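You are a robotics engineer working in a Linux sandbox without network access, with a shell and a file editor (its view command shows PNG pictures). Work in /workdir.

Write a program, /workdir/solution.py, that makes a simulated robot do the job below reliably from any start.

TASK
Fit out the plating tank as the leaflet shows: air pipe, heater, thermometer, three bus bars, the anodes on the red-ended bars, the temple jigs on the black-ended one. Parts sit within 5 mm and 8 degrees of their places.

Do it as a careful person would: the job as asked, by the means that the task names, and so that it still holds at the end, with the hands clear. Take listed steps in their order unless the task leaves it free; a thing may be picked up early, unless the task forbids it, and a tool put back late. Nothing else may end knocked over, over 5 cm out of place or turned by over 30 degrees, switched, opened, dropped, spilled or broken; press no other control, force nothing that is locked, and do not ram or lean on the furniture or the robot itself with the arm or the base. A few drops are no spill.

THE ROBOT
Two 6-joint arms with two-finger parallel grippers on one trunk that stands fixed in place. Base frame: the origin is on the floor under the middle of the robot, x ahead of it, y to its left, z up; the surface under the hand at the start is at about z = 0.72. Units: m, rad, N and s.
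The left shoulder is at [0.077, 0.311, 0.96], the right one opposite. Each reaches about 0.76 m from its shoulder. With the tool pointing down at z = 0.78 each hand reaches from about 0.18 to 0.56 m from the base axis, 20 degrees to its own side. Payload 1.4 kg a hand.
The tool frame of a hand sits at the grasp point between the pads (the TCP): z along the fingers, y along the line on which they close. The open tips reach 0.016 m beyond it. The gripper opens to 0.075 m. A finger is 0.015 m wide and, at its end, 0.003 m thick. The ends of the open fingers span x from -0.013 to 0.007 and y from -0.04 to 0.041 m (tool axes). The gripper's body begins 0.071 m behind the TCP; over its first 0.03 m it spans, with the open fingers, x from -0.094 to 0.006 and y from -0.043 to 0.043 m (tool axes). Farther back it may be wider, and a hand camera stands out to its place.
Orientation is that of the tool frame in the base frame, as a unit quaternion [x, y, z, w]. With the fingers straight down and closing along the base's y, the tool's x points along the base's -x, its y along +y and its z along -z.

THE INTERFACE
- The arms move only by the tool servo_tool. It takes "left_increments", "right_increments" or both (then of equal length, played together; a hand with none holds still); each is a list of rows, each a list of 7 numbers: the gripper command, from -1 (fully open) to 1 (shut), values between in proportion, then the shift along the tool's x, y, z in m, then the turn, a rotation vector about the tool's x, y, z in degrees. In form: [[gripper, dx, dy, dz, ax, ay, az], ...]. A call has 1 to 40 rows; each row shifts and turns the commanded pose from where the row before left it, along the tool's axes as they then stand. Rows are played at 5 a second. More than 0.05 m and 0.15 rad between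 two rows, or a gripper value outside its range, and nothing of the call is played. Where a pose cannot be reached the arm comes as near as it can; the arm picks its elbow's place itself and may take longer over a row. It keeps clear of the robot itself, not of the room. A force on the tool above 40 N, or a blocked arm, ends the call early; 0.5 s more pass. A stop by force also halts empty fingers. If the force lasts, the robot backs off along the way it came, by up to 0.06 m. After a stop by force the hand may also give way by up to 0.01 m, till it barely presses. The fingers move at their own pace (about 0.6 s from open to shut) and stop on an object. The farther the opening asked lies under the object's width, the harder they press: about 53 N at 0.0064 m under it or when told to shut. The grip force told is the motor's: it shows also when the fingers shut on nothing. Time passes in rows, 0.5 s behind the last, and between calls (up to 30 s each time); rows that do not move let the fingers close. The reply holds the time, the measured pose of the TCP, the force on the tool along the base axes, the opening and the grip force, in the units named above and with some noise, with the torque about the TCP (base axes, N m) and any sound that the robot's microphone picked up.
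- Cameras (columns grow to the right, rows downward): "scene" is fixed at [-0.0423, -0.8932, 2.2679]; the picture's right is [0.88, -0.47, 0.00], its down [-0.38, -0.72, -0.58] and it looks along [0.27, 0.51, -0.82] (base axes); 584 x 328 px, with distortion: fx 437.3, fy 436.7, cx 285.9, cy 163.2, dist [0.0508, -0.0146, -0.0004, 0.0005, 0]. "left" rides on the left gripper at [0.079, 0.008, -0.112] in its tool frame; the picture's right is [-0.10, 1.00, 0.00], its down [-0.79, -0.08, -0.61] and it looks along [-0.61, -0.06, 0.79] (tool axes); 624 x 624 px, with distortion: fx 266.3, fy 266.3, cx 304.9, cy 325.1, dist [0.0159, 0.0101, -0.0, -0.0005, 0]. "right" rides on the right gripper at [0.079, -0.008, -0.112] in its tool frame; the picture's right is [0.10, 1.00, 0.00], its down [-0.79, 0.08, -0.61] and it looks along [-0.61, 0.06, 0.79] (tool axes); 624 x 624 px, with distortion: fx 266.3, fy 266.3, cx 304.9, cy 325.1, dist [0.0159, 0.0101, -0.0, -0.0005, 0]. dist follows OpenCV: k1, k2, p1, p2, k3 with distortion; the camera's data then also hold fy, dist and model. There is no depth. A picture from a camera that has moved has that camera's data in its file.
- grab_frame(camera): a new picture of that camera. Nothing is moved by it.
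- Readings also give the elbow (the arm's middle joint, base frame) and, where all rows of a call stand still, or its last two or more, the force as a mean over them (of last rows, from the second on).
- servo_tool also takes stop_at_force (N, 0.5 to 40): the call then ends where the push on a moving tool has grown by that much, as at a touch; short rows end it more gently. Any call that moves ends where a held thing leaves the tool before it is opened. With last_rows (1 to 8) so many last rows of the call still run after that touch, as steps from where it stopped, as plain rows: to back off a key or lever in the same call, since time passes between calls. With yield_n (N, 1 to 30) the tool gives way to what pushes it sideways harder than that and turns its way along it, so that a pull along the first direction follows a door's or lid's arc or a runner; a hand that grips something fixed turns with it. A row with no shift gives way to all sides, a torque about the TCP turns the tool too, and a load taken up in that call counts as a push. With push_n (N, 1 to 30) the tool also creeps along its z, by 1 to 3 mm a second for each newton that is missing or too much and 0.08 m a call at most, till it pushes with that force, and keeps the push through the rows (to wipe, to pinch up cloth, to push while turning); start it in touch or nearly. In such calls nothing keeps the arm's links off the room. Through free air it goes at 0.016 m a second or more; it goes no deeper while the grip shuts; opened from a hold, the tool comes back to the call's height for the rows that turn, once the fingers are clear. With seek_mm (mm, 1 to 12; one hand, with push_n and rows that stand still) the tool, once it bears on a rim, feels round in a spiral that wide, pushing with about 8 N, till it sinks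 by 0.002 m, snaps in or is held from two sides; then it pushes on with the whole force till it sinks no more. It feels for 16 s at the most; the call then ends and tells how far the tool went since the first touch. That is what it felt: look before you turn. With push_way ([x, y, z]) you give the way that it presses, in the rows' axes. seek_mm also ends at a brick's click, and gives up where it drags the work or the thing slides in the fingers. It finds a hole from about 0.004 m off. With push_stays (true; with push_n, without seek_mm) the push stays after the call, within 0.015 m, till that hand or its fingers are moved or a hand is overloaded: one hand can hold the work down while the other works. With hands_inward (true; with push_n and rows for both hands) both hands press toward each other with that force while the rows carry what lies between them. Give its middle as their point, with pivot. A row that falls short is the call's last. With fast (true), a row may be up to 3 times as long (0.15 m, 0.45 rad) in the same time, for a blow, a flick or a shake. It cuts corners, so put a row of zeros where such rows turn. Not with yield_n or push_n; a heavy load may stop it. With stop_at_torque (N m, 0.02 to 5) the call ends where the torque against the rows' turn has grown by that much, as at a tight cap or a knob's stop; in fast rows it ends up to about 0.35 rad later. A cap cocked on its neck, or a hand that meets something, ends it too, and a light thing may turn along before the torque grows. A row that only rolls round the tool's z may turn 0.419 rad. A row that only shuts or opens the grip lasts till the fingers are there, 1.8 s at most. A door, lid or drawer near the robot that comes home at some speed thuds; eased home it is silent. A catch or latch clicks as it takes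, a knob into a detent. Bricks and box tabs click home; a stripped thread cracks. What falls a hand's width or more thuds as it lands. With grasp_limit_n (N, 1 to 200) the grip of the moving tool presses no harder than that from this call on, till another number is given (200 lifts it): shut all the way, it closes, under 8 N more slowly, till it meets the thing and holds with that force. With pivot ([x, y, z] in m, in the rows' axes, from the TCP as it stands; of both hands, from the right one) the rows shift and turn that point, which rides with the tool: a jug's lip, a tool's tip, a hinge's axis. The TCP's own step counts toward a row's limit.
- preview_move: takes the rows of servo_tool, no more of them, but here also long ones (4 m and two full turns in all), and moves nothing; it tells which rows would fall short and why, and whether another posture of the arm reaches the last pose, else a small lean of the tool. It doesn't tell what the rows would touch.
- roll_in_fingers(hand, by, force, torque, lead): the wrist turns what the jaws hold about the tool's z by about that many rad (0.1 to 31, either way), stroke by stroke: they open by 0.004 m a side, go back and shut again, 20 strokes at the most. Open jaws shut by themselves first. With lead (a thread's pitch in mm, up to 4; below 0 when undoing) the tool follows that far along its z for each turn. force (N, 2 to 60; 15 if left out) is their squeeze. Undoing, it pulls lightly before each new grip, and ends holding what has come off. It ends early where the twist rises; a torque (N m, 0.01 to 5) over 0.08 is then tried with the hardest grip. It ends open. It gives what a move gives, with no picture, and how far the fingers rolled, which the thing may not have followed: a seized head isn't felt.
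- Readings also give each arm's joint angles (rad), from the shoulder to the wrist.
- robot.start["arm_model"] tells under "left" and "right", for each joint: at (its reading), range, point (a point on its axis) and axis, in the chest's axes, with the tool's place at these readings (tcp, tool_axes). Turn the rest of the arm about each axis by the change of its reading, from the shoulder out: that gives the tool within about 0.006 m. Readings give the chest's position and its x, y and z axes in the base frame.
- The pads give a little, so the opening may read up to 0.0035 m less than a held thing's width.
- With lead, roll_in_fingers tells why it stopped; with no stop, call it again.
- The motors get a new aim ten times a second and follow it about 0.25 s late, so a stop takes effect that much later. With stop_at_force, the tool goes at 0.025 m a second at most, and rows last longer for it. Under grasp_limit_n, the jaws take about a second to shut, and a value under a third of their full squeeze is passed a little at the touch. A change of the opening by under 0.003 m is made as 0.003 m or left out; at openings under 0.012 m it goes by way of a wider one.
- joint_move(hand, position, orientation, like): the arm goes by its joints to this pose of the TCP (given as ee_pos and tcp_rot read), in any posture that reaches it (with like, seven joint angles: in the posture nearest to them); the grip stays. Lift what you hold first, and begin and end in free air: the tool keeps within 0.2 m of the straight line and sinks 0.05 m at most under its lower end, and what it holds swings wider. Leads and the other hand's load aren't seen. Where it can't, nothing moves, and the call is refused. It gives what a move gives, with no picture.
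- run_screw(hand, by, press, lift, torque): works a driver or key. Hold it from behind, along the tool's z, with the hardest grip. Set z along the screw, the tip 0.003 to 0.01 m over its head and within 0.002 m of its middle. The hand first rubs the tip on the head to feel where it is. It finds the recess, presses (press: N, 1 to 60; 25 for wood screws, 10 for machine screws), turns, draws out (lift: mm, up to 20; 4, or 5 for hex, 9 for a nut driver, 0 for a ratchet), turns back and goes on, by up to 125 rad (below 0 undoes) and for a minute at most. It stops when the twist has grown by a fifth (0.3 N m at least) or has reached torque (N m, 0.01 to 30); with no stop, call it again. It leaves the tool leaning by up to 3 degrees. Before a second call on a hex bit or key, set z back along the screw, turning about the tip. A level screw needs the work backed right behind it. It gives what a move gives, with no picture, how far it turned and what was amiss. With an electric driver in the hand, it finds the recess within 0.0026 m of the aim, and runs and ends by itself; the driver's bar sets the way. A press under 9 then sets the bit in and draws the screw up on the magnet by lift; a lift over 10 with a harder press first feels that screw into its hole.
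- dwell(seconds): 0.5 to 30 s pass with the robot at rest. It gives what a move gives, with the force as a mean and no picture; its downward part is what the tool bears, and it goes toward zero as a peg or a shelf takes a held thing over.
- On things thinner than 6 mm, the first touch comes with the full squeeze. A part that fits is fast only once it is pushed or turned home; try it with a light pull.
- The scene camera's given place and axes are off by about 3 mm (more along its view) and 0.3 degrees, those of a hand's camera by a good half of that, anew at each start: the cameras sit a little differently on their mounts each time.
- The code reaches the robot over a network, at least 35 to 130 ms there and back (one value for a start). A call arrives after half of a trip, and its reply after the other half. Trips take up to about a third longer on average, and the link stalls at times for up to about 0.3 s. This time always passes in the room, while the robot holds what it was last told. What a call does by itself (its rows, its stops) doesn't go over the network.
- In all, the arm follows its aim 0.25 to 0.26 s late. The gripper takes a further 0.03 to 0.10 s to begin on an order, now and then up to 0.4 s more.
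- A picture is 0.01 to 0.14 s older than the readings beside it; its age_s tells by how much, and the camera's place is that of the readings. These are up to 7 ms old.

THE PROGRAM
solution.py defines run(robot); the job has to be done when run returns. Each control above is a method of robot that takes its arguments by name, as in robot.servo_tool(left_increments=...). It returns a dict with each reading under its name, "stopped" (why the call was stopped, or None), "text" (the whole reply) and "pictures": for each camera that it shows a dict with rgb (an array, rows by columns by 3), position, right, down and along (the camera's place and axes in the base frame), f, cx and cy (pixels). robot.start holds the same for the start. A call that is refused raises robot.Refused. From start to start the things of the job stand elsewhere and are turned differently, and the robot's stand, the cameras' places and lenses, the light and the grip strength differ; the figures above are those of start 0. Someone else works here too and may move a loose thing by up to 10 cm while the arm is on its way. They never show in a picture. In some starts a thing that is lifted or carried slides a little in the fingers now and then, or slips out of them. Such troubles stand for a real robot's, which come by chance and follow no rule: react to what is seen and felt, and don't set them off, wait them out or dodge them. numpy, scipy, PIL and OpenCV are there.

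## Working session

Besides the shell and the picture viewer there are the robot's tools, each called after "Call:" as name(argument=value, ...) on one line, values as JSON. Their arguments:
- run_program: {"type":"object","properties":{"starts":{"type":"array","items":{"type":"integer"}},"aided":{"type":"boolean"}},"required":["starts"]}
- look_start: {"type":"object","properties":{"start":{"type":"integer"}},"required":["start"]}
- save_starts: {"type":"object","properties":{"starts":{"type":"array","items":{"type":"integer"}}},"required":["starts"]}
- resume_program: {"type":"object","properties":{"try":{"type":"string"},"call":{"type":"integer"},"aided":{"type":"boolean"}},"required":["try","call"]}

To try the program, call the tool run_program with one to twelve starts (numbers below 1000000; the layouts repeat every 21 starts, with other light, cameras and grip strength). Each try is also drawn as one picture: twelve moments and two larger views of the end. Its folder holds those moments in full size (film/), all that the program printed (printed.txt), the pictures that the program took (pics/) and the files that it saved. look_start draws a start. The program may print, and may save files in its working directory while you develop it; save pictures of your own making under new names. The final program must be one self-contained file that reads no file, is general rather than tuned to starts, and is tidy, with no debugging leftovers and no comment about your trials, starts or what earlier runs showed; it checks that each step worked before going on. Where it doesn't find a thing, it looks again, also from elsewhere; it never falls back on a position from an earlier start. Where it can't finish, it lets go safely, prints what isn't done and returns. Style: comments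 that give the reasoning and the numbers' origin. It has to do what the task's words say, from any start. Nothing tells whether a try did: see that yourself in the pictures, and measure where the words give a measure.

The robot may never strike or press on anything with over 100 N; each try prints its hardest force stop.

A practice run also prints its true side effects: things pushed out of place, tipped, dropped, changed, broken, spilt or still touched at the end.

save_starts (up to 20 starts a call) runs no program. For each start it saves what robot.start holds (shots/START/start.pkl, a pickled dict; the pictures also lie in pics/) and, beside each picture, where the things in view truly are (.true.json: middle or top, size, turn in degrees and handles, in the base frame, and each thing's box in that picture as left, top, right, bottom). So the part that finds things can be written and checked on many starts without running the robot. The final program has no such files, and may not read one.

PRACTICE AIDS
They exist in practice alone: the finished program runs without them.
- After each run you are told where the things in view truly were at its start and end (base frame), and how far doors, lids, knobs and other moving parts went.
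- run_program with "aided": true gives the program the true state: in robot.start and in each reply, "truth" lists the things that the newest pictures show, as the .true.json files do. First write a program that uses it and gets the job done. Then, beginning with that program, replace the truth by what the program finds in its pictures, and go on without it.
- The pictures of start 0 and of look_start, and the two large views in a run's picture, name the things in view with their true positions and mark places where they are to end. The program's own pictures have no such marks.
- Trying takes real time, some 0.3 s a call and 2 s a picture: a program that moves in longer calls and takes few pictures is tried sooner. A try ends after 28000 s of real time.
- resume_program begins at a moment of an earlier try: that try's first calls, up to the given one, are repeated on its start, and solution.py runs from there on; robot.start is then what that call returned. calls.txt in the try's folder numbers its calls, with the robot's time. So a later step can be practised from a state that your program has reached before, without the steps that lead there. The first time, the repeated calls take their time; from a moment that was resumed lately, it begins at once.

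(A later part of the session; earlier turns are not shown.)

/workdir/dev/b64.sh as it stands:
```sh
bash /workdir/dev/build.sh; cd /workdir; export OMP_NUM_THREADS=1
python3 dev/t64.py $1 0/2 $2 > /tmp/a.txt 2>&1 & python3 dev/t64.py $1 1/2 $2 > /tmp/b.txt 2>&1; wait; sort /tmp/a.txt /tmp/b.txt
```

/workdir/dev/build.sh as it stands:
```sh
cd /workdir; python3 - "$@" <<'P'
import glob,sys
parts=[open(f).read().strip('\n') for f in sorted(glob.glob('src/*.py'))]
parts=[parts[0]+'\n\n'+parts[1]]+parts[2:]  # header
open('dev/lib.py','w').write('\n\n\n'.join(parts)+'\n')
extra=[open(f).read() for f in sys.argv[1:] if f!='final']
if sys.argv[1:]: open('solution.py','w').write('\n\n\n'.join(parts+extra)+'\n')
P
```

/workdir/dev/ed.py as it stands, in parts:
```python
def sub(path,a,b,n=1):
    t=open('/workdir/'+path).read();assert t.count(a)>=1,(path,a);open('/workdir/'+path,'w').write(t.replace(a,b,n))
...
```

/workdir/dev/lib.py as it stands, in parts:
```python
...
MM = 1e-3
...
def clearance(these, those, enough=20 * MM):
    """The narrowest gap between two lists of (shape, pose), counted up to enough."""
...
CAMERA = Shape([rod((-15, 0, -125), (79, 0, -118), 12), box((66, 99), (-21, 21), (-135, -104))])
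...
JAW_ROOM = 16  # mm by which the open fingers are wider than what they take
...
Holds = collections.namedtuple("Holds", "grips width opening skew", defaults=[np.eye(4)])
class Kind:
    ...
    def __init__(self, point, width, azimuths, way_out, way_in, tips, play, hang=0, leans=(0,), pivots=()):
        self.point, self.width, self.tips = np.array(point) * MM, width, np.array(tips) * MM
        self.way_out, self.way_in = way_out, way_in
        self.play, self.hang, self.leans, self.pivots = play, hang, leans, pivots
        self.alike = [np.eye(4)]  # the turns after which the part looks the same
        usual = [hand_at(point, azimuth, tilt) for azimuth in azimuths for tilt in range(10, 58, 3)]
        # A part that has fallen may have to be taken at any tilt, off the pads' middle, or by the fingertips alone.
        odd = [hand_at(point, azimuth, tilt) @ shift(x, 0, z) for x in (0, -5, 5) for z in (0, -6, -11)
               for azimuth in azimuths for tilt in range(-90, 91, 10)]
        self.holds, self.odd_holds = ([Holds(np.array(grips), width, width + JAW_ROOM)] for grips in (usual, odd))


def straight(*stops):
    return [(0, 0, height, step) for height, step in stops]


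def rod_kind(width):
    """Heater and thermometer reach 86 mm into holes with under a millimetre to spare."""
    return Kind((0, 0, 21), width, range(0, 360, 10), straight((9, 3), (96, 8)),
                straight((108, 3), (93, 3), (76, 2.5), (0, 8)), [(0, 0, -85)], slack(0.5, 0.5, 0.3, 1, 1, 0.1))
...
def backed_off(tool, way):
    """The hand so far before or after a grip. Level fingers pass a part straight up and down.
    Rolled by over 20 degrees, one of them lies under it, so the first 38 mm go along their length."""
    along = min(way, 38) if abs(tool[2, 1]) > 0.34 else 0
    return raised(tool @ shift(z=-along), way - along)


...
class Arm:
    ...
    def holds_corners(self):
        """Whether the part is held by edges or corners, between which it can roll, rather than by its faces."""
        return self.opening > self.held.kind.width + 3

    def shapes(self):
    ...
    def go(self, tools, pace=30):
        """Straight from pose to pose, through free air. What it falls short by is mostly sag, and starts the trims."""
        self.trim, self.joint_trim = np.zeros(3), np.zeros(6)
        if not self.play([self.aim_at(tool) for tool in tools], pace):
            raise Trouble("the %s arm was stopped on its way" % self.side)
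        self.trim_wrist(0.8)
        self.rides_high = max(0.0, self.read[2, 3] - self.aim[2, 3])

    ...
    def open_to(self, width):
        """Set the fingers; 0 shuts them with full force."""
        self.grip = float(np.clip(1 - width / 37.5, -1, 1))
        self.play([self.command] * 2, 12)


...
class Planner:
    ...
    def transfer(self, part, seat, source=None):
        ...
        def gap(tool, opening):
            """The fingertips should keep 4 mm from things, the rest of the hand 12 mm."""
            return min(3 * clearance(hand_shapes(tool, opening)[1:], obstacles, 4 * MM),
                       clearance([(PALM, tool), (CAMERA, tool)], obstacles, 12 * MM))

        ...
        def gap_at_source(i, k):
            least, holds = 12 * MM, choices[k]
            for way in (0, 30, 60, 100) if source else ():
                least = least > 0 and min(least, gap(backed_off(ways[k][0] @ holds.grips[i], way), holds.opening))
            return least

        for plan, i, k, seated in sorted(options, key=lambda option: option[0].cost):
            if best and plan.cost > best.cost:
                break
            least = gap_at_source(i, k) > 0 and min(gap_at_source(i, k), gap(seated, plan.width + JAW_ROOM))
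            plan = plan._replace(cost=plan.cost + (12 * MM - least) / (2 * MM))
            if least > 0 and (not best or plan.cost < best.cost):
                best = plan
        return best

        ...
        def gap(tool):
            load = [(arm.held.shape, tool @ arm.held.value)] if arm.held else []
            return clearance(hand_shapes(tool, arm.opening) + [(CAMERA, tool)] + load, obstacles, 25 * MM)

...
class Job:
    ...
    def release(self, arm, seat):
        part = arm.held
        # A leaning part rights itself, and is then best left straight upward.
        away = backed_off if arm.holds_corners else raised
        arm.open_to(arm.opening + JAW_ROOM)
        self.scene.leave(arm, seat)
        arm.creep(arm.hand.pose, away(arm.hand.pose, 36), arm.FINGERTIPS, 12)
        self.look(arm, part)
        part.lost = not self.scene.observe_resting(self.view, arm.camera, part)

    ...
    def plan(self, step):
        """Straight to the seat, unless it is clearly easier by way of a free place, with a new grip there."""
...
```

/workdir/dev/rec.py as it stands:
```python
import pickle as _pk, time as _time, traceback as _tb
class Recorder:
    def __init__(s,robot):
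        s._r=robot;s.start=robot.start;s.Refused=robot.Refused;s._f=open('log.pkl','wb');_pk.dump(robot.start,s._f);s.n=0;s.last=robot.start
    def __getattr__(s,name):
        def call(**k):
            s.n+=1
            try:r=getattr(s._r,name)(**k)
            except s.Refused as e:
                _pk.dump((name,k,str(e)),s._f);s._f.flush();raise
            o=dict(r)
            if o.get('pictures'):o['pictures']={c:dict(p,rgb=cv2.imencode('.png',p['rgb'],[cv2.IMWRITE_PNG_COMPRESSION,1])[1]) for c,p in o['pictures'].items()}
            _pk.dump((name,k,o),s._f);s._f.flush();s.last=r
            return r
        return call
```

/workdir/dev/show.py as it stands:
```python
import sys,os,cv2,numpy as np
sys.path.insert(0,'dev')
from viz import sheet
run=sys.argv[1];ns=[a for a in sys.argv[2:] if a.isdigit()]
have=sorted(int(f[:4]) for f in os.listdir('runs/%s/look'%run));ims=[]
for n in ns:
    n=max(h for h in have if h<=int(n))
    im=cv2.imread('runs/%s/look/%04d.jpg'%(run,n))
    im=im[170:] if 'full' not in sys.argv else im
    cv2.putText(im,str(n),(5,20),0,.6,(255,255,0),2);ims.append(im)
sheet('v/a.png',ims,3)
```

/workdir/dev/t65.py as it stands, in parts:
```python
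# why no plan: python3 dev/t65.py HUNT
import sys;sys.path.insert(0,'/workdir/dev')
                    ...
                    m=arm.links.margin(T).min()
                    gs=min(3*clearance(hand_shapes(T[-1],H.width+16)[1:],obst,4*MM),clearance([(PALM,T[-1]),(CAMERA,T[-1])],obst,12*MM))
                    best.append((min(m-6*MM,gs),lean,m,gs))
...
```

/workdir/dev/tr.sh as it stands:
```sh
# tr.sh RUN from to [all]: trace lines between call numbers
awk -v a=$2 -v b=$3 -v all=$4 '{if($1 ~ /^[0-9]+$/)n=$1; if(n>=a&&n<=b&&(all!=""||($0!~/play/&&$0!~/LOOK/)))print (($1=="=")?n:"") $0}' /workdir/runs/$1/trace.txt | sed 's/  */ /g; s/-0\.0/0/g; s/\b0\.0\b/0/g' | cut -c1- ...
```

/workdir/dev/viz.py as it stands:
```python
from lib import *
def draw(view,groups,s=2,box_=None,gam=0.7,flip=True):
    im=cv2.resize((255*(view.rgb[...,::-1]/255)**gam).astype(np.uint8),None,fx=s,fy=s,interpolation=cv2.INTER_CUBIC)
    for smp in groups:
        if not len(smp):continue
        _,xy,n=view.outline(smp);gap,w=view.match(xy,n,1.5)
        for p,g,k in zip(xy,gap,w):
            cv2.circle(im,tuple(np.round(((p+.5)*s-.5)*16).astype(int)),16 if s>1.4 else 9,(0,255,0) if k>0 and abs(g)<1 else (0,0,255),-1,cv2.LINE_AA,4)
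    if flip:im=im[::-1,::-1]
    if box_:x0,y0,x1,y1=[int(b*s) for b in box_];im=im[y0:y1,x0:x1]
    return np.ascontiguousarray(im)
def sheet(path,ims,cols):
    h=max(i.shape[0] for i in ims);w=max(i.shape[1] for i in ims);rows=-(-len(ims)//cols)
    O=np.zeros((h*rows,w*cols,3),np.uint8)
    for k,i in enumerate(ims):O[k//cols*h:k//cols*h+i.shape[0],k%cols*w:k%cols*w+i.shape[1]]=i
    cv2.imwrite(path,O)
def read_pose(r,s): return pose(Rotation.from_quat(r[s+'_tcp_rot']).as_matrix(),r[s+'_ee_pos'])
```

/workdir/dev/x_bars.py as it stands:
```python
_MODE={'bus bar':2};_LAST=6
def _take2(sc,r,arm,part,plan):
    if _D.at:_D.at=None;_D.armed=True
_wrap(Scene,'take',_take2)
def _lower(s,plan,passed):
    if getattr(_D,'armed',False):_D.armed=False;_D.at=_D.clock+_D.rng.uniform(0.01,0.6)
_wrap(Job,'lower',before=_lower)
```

```bash
cd /workdir && bash dev/tr.sh 033_start52 764 786 all | cut -c1-200; python3 dev/show.py 033_start52 771 781
```

```text
764 FELL bus bar n729 row 1/40 from[2 -3 44] -> [1 4 -0] yaw 0 tilt 62 z 0.740 found err [1 -0 1] tilt 68
764 PICK bus bar right az 180 tilt 52 lean 0 w 5.8 skew 45
 765 l play35 at [324 416 1032] miss [0 0.3 3.7] [0 0.1 -0.5] trim [0 0 0] F [2 1 1] w 74.5 
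 766 r play22 at [372 -106 914] miss [0.2 -0.6 -1.8] [-0.5 0 -0.2] trim [0 0 0] F [-2 -0 2] w 28.3 
 768 LOOK r tank 0.77 anode 0.65 heate 0.79 bar r 0.75
768 = bus bar 0.83 grip[30.2 -149.0 78.2][43.2 -0.2 -0.3] true[0.8 -0.8 0.2] tilt 62
 769 r play1 at [364 -105 768] miss [-5.2 -0.8 -0.5] [-0.5 1.2 -0.1] trim [0 0 0] F [1 -1 2] w 28.3 
 771 LOOK r tank 0.70 anode 0.55 heate 0.82 bar r 0.65
771 = bus bar 0.71 grip[30.5 -16.3 14.9][43.4 0.2 -0.1] true[0.8 -1.3 0.5] tilt 62
 772 r play1 at [365 -71 780] miss [2.6 1.6 -0.9] [0.4 -0.6 0.3] trim [0.8 0 0.3] F [6 0 -4] w 28.3 
 773 r play1 at [365 -73 776] miss [1.9 0.2 0] [0.5 -0.8 0] trim [-0.2 -0.6 0.6] F [-1 -1 4] w 28.3 
 774 r play1 at [364 -73 771] miss [1.4 0.4 -0.6] [0.5 -0.9 0] trim [-1.0 -0.7 0.6] F [-0 0 3] w 28.3 
 775 r play1 at [364 -73 766] miss [0.9 -0.1 -0.3] [0.5 -0.9 0] trim [-1.6 -0.9 0.8] F [-1 -0 3] w 28.3 
 776 r play1 at [363 -73 762] miss [0.5 0.3 0.5] [0.4 -1.0 0] trim [-2.0 -0.9 0.9] F [1 -0 3] w 28.3 
 777 r play1 at [364 -73 758] miss [1.7 0.5 0.5] [0.2 -1.3 -0.2] trim [-2.2 -1.0 0.7] F [1 -1 5] w 28.3 
 778 r play1 at [364 -74 753] miss [1.8 -0.4 0.5] [-0.1 -1.2 -0.4] trim [-3.0 -1.2 0.5] F [-1 -2 10] w 28.3 
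 779 r play1 at [364 -74 748] miss [1.0 -0.5 0.5] [-0.5 -0.8 -0.5] trim [-3.7 -1.0 0.3] F [-0 -1 10] w 28.3 
 781 LOOK r tank 0.84 anode 0.58 heate 0.56 bar r 0.21
781 = bus bar 0.11 UNSEEN grip[1.0 4.2 0.3][-18.3 -0.2 -0.8] true[8.6 -3.2 19.9] tilt 91
 782 r play1 at [365 -73 755] miss [1.6 0.5 0] [0.2 -0.7 -0.3] trim [-4.1 -0.7 0.3] F [4 1 1] w 28.3 
 783 r play1 at [362 -74 761] miss [-1.3 -0.7 -2.5] [0.1 -1.2 -0.5] trim [-4.8 -0.9 0.3] F [6 1 -5] w 28.3 
 784 r play1 at [361 -75 770] miss [-2.4 -1.5 -0.7] [0 -0.6 -0.4] trim [-4.3 -0.7 1.3] F [1 0 -4] w 28.3 
 785 r play1 at [364 -75 778] miss [0.4 -1.1 -0.3] [0 -0.5 -0.5] trim [-3.4 -0.1 1.6] F [-0 1 -4] w 28.3 
785 SAY Trying again: the bus bar is not where it was.
 786 r play1 at [362 -76 788] miss [-2.5 -0.7 0.2] [0 -0.4 0] trim [-3.6 0.4 1.8] F [4 1 -4] w 28.3 
```

View /workdir/v/a.png

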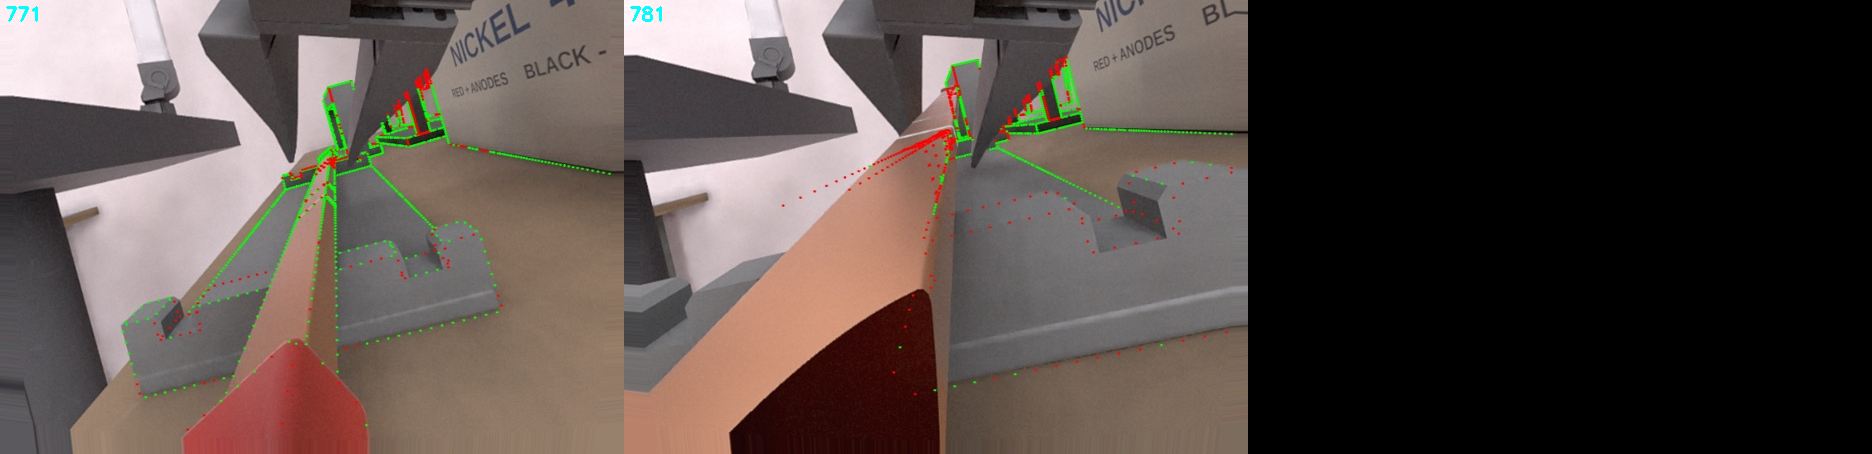

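```bash
cd /workdir && cp -r src dev/src_v8 && python3 - <<'E'
import sys;sys.path.insert(0,'dev')
from ed import *
sub('25_kinds','''        self.holds, self.odd_holds = ([Holds(np.array(grips), width, width + JAW_ROOM)] for grips in (usual, odd))
''','''        self.holds, self.odd_holds = ([Holds(np.array(grips), width, width + JAW_ROOM)] for grips in (usual, odd))

    def by_corners(self, width):
        """Whether a grip so wide has the part by edges or corners, between which it can roll."""
        return width > self.width + 3

    def opened(self, width):
        """How far the fingers open to let go. Round a bar's edges, the lower one is close to the tank's wall."""
        return width + (JAW_ROOM / 2 if self.by_corners(width) else JAW_ROOM)
''')
sub('55_arm','''        """Whether the part is held by edges or corners, between which it can roll, rather than by its faces."""
        return self.opening > self.held.kind.width + 3
''','''        return self.held.kind.by_corners(self.opening)
''')
sub('70_planner','''            least, holds = 12 * MM, choices[k]
            for way in (0, 30, 60, 100) if source else ():
                least = least > 0 and min(least, gap(backed_off(ways[k][0] @ holds.grips[i], way), holds.opening))
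''','''            grip, opening = choices[k].grips[i], choices[k].opening
            least = clearance([(CAMERA, grip)], [(part.shape, np.eye(4))], 12 * MM)  # a bar's end reaches that far
            for way in (0, 30, 60, 100) if source else ():
                least = least > 0 and min(least, gap(backed_off(ways[k][0] @ grip, way), opening))
''')
sub('70_planner','gap(seated, plan.width + JAW_ROOM))','gap(seated, kind.opened(plan.width)))')
sub('80_job','''        arm.open_to(arm.opening + JAW_ROOM)
        self.scene.leave''','''        arm.open_to(part.kind.opened(arm.opening))
        self.scene.leave''')
E
cat dev/ed.py; bash dev/b64.sh 033_ plan
```

```text
def sub(path,a,b,n=1):
    t=open('/workdir/'+path).read();assert t.count(a)>=1,(path,a);open('/workdir/'+path,'w').write(t.replace(a,b,n))
def cut(path,a,b,new):
    t=open('/workdir/'+path).read();i=t.index(a);j=t.index(b,i) if b else len(t);open('/workdir/'+path,'w').write(t[:i]+new+t[j:])
033_42_0323 bus bar v6 sup 0.74/1793 15s tilt 77 true 66 err [2 1 0] ok PLAN astray r th70 L-4 S0 c11 
033_42_0507 bus bar v6 sup 0.78/1900 15s tilt 68 true 64 err [1 1 -0] ok PLAN astray r th70 L-14 S0 c13 
033_42_0709 bus bar v6 sup 0.84/2033 14s tilt 1 true 0 err [1 1 -0] ok PLAN r th0 L0 S0 c1 
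033_42_0773 bus bar v6 sup 0.83/1998 15s tilt 0 true 0 err [1 1 0] ok PLAN r th0 L0 S0 c1 
033_45_0352 bus bar v6 sup 0.78/1841 15s tilt 70 true 61 err [0 1 0] ok PLAN astray r th80 L-16 S0 c14 
033_45_0514 bus bar v6 sup 0.82/1937 15s tilt 64 true 59 err [0 0 1] ok PLAN astray r th70 L-14 S0 c13 
033_45_0677 bus bar v6 sup 0.79/1930 14s tilt 94 true 90 err [-0 0 1] ok NO PLAN
033_52_0313 bus bar v6 sup 0.75/1783 15s tilt 77 true 64 err [2 0 -1] BAD PLAN astray r th70 L-10 S0 c9 
033_52_0473 bus bar v6 sup 0.82/2007 14s tilt 0 true 0 err [1 0 -1] ok PLAN r th0 L10 S0 c3 
033_52_0540 bus bar v6 sup 0.80/1862 14s tilt 112 true 60 err [1 0 -0] ok PLAN astray r th70 L-14 S0 c13 
033_52_0741 bus bar v6 sup 0.80/1827 13s tilt 69 true 62 err [1 0 1] ok PLAN astray r th0 L0 S45 c19 
033_60_0311 bus bar v6 sup 0.87/1955 14s tilt 1 true 0 err [0 1 -0] ok PLAN r th0 L22 S0 c7 
033_60_0375 bus bar v6 sup 0.81/2045 15s tilt 1 true 0 err [1 1 -1] ok PLAN r th0 L22 S0 c7 
033_60_0518 bus bar v6 sup 0.84/1993 13s tilt 0 true 0 err [1 0 -1] ok PLAN r th0 L12 S0 c3 
033_60_0587 bus bar v6 sup 0.81/2210 16s tilt 33 true 37 err [1 1 -0] ok PLAN astray r th0 L0 S30 c9 via
033_60_0836 bus bar v6 sup 0.86/1974 15s tilt 1 true 0 err [0 0 0] ok PLAN r th0 L2 S0 c1 
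033_60_0905 bus bar v6 sup 0.80/1919 14s tilt 94 true 90 err [0 0 0] ok NO PLAN
033_97_0350 bus bar v6 sup 0.87/1968 19s tilt 1 true 0 err [1 1 -0] ok PLAN r th0 L14 S0 c5 
033_97_0419 bus bar v6 sup 0.86/1949 14s tilt 1 true 0 err [1 1 -0] ok PLAN r th0 L14 S0 c6 
033_97_0567 bus bar v6 sup 0.83/1896 14s tilt 65 true 59 err [0 1 -0] ok PLAN astray r th70 L-14 S0 c13 
033_97_0722 bus bar v6 sup 0.84/1967 13s tilt 2 true 2 err [0 1 1] ok PLAN astray r th0 L0 S0 c1 
033_97_0798 bus bar v6 sup 0.83/1861 14s tilt 82 true 91 err [1 1 -1] ok NO PLANTraceback (most recent call last):
  File "<stdin>", line 3, in <module>
  File "/workdir/dev/ed.py", line 2, in sub
    t=open('/workdir/'+path).read();assert t.count(a)>=1,(path,a);open('/workdir/'+path,'w').write(t.replace(a,b,n))
      ~~~~^^^^^^^^^^^^^^^^^^
FileNotFoundError: [Errno 2] No such file or directory: '/workdir/25_kinds'
```

```bash
cd /workdir && python3 - <<'E'
import sys;sys.path.insert(0,'dev')
from ed import *
sub('src/25_kinds.py','''        self.holds, self.odd_holds = ([Holds(np.array(grips), width, width + JAW_ROOM)] for grips in (usual, odd))
''','''        self.holds, self.odd_holds = ([Holds(np.array(grips), width, width + JAW_ROOM)] for grips in (usual, odd))

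    def by_corners(self, width):
        """Whether a grip so wide has the part by edges or corners, between which it can roll."""
        return width > self.width + 3

    def opened(self, width):
        """How far the fingers open to let go. Round a bar's edges, the lower one is close to the tank's wall."""
        return width + (JAW_ROOM / 2 if self.by_corners(width) else JAW_ROOM)
''')
sub('src/55_arm.py','''        """Whether the part is held by edges or corners, between which it can roll, rather than by its faces."""
        return self.opening > self.held.kind.width + 3
''','''        return self.held.kind.by_corners(self.opening)
''')
sub('src/70_planner.py','''            least, holds = 12 * MM, choices[k]
            for way in (0, 30, 60, 100) if source else ():
                least = least > 0 and min(least, gap(backed_off(ways[k][0] @ holds.grips[i], way), holds.opening))
''','''            grip, opening = choices[k].grips[i], choices[k].opening
            least = clearance([(CAMERA, grip)], [(part.shape, np.eye(4))], 12 * MM)  # a bar's end reaches that far
            for way in (0, 30, 60, 100) if source else ():
                least = least > 0 and min(least, gap(backed_off(ways[k][0] @ grip, way), opening))
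''')
sub('src/70_planner.py','gap(seated, plan.width + JAW_ROOM))','gap(seated, kind.opened(plan.width)))')
sub('src/80_job.py','''        arm.open_to(arm.opening + JAW_ROOM)
        self.scene.leave''','''        arm.open_to(part.kind.opened(arm.opening))
        self.scene.leave''')
sub('dev/t65.py','H.width+16','kind.opened(H.width)')
E
bash dev/b64.sh 033_start45,033_start52,033_start60_09,033_start97_07,032_start57_1016,032_start97_0882 plan; ls hunts | head -3
```

```text
032_57_1016 bus bar v6 sup 0.81/2145 14s tilt 71 true 64 err [1 1 1] ok NO PLAN
032_97_0882 bus bar v6 sup 0.81/1914 14s tilt 86 true 90 err [-0 0 0] ok PLAN astray r th70 L-28 S0 c16 
033_45_0352 bus bar v6 sup 0.78/1841 14s tilt 70 true 61 err [0 1 0] ok PLAN astray r th80 L-16 S0 c14 
033_45_0514 bus bar v6 sup 0.82/1937 14s tilt 64 true 59 err [0 0 1] ok PLAN astray r th70 L-14 S0 c13 
033_45_0677 bus bar v6 sup 0.79/1930 13s tilt 94 true 90 err [-0 0 1] ok PLAN astray r th70 L-24 S0 c18 
033_52_0313 bus bar v6 sup 0.75/1783 13s tilt 77 true 64 err [2 0 -1] BAD PLAN astray r th70 L-10 S0 c9 
033_52_0473 bus bar v6 sup 0.82/2007 13s tilt 0 true 0 err [1 0 -1] ok PLAN r th0 L10 S0 c3 
033_52_0540 bus bar v6 sup 0.80/1862 13s tilt 112 true 60 err [1 0 -0] ok PLAN astray r th70 L-10 S0 c13 
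033_52_0741 bus bar v6 sup 0.80/1827 12s tilt 69 true 62 err [1 0 1] ok PLAN astray l th70 L-28 S0 c15 
033_60_0905 bus bar v6 sup 0.80/1919 12s tilt 94 true 90 err [0 0 0] ok PLAN astray r th70 L-26 S0 c16 
033_97_0722 bus bar v6 sup 0.84/1967 13s tilt 2 true 2 err [0 1 1] ok PLAN astray r th0 L0 S0 c1 
033_97_0798 bus bar v6 sup 0.83/1861 14s tilt 82 true 91 err [1 1 -1] ok PLAN astray r th80 L-22 S0 c20 via
030_start42_0315.pkl
030_start42_0515.pkl
030_start42_0621.pkl
```

```bash
cd /workdir && rm -rf runs/025_* runs/026_* runs/027_* runs/028_* runs/029_*; bash dev/build.sh dev/rec.py dev/x_trace.py dev/x_drop2.py dev/x_bars.py dev/x_run.py && awk 'length>120' src/*.py | head; df -h /workdir | tail -1
```

```text
/dev/vda        252G  9.5G   72G  12% /
```

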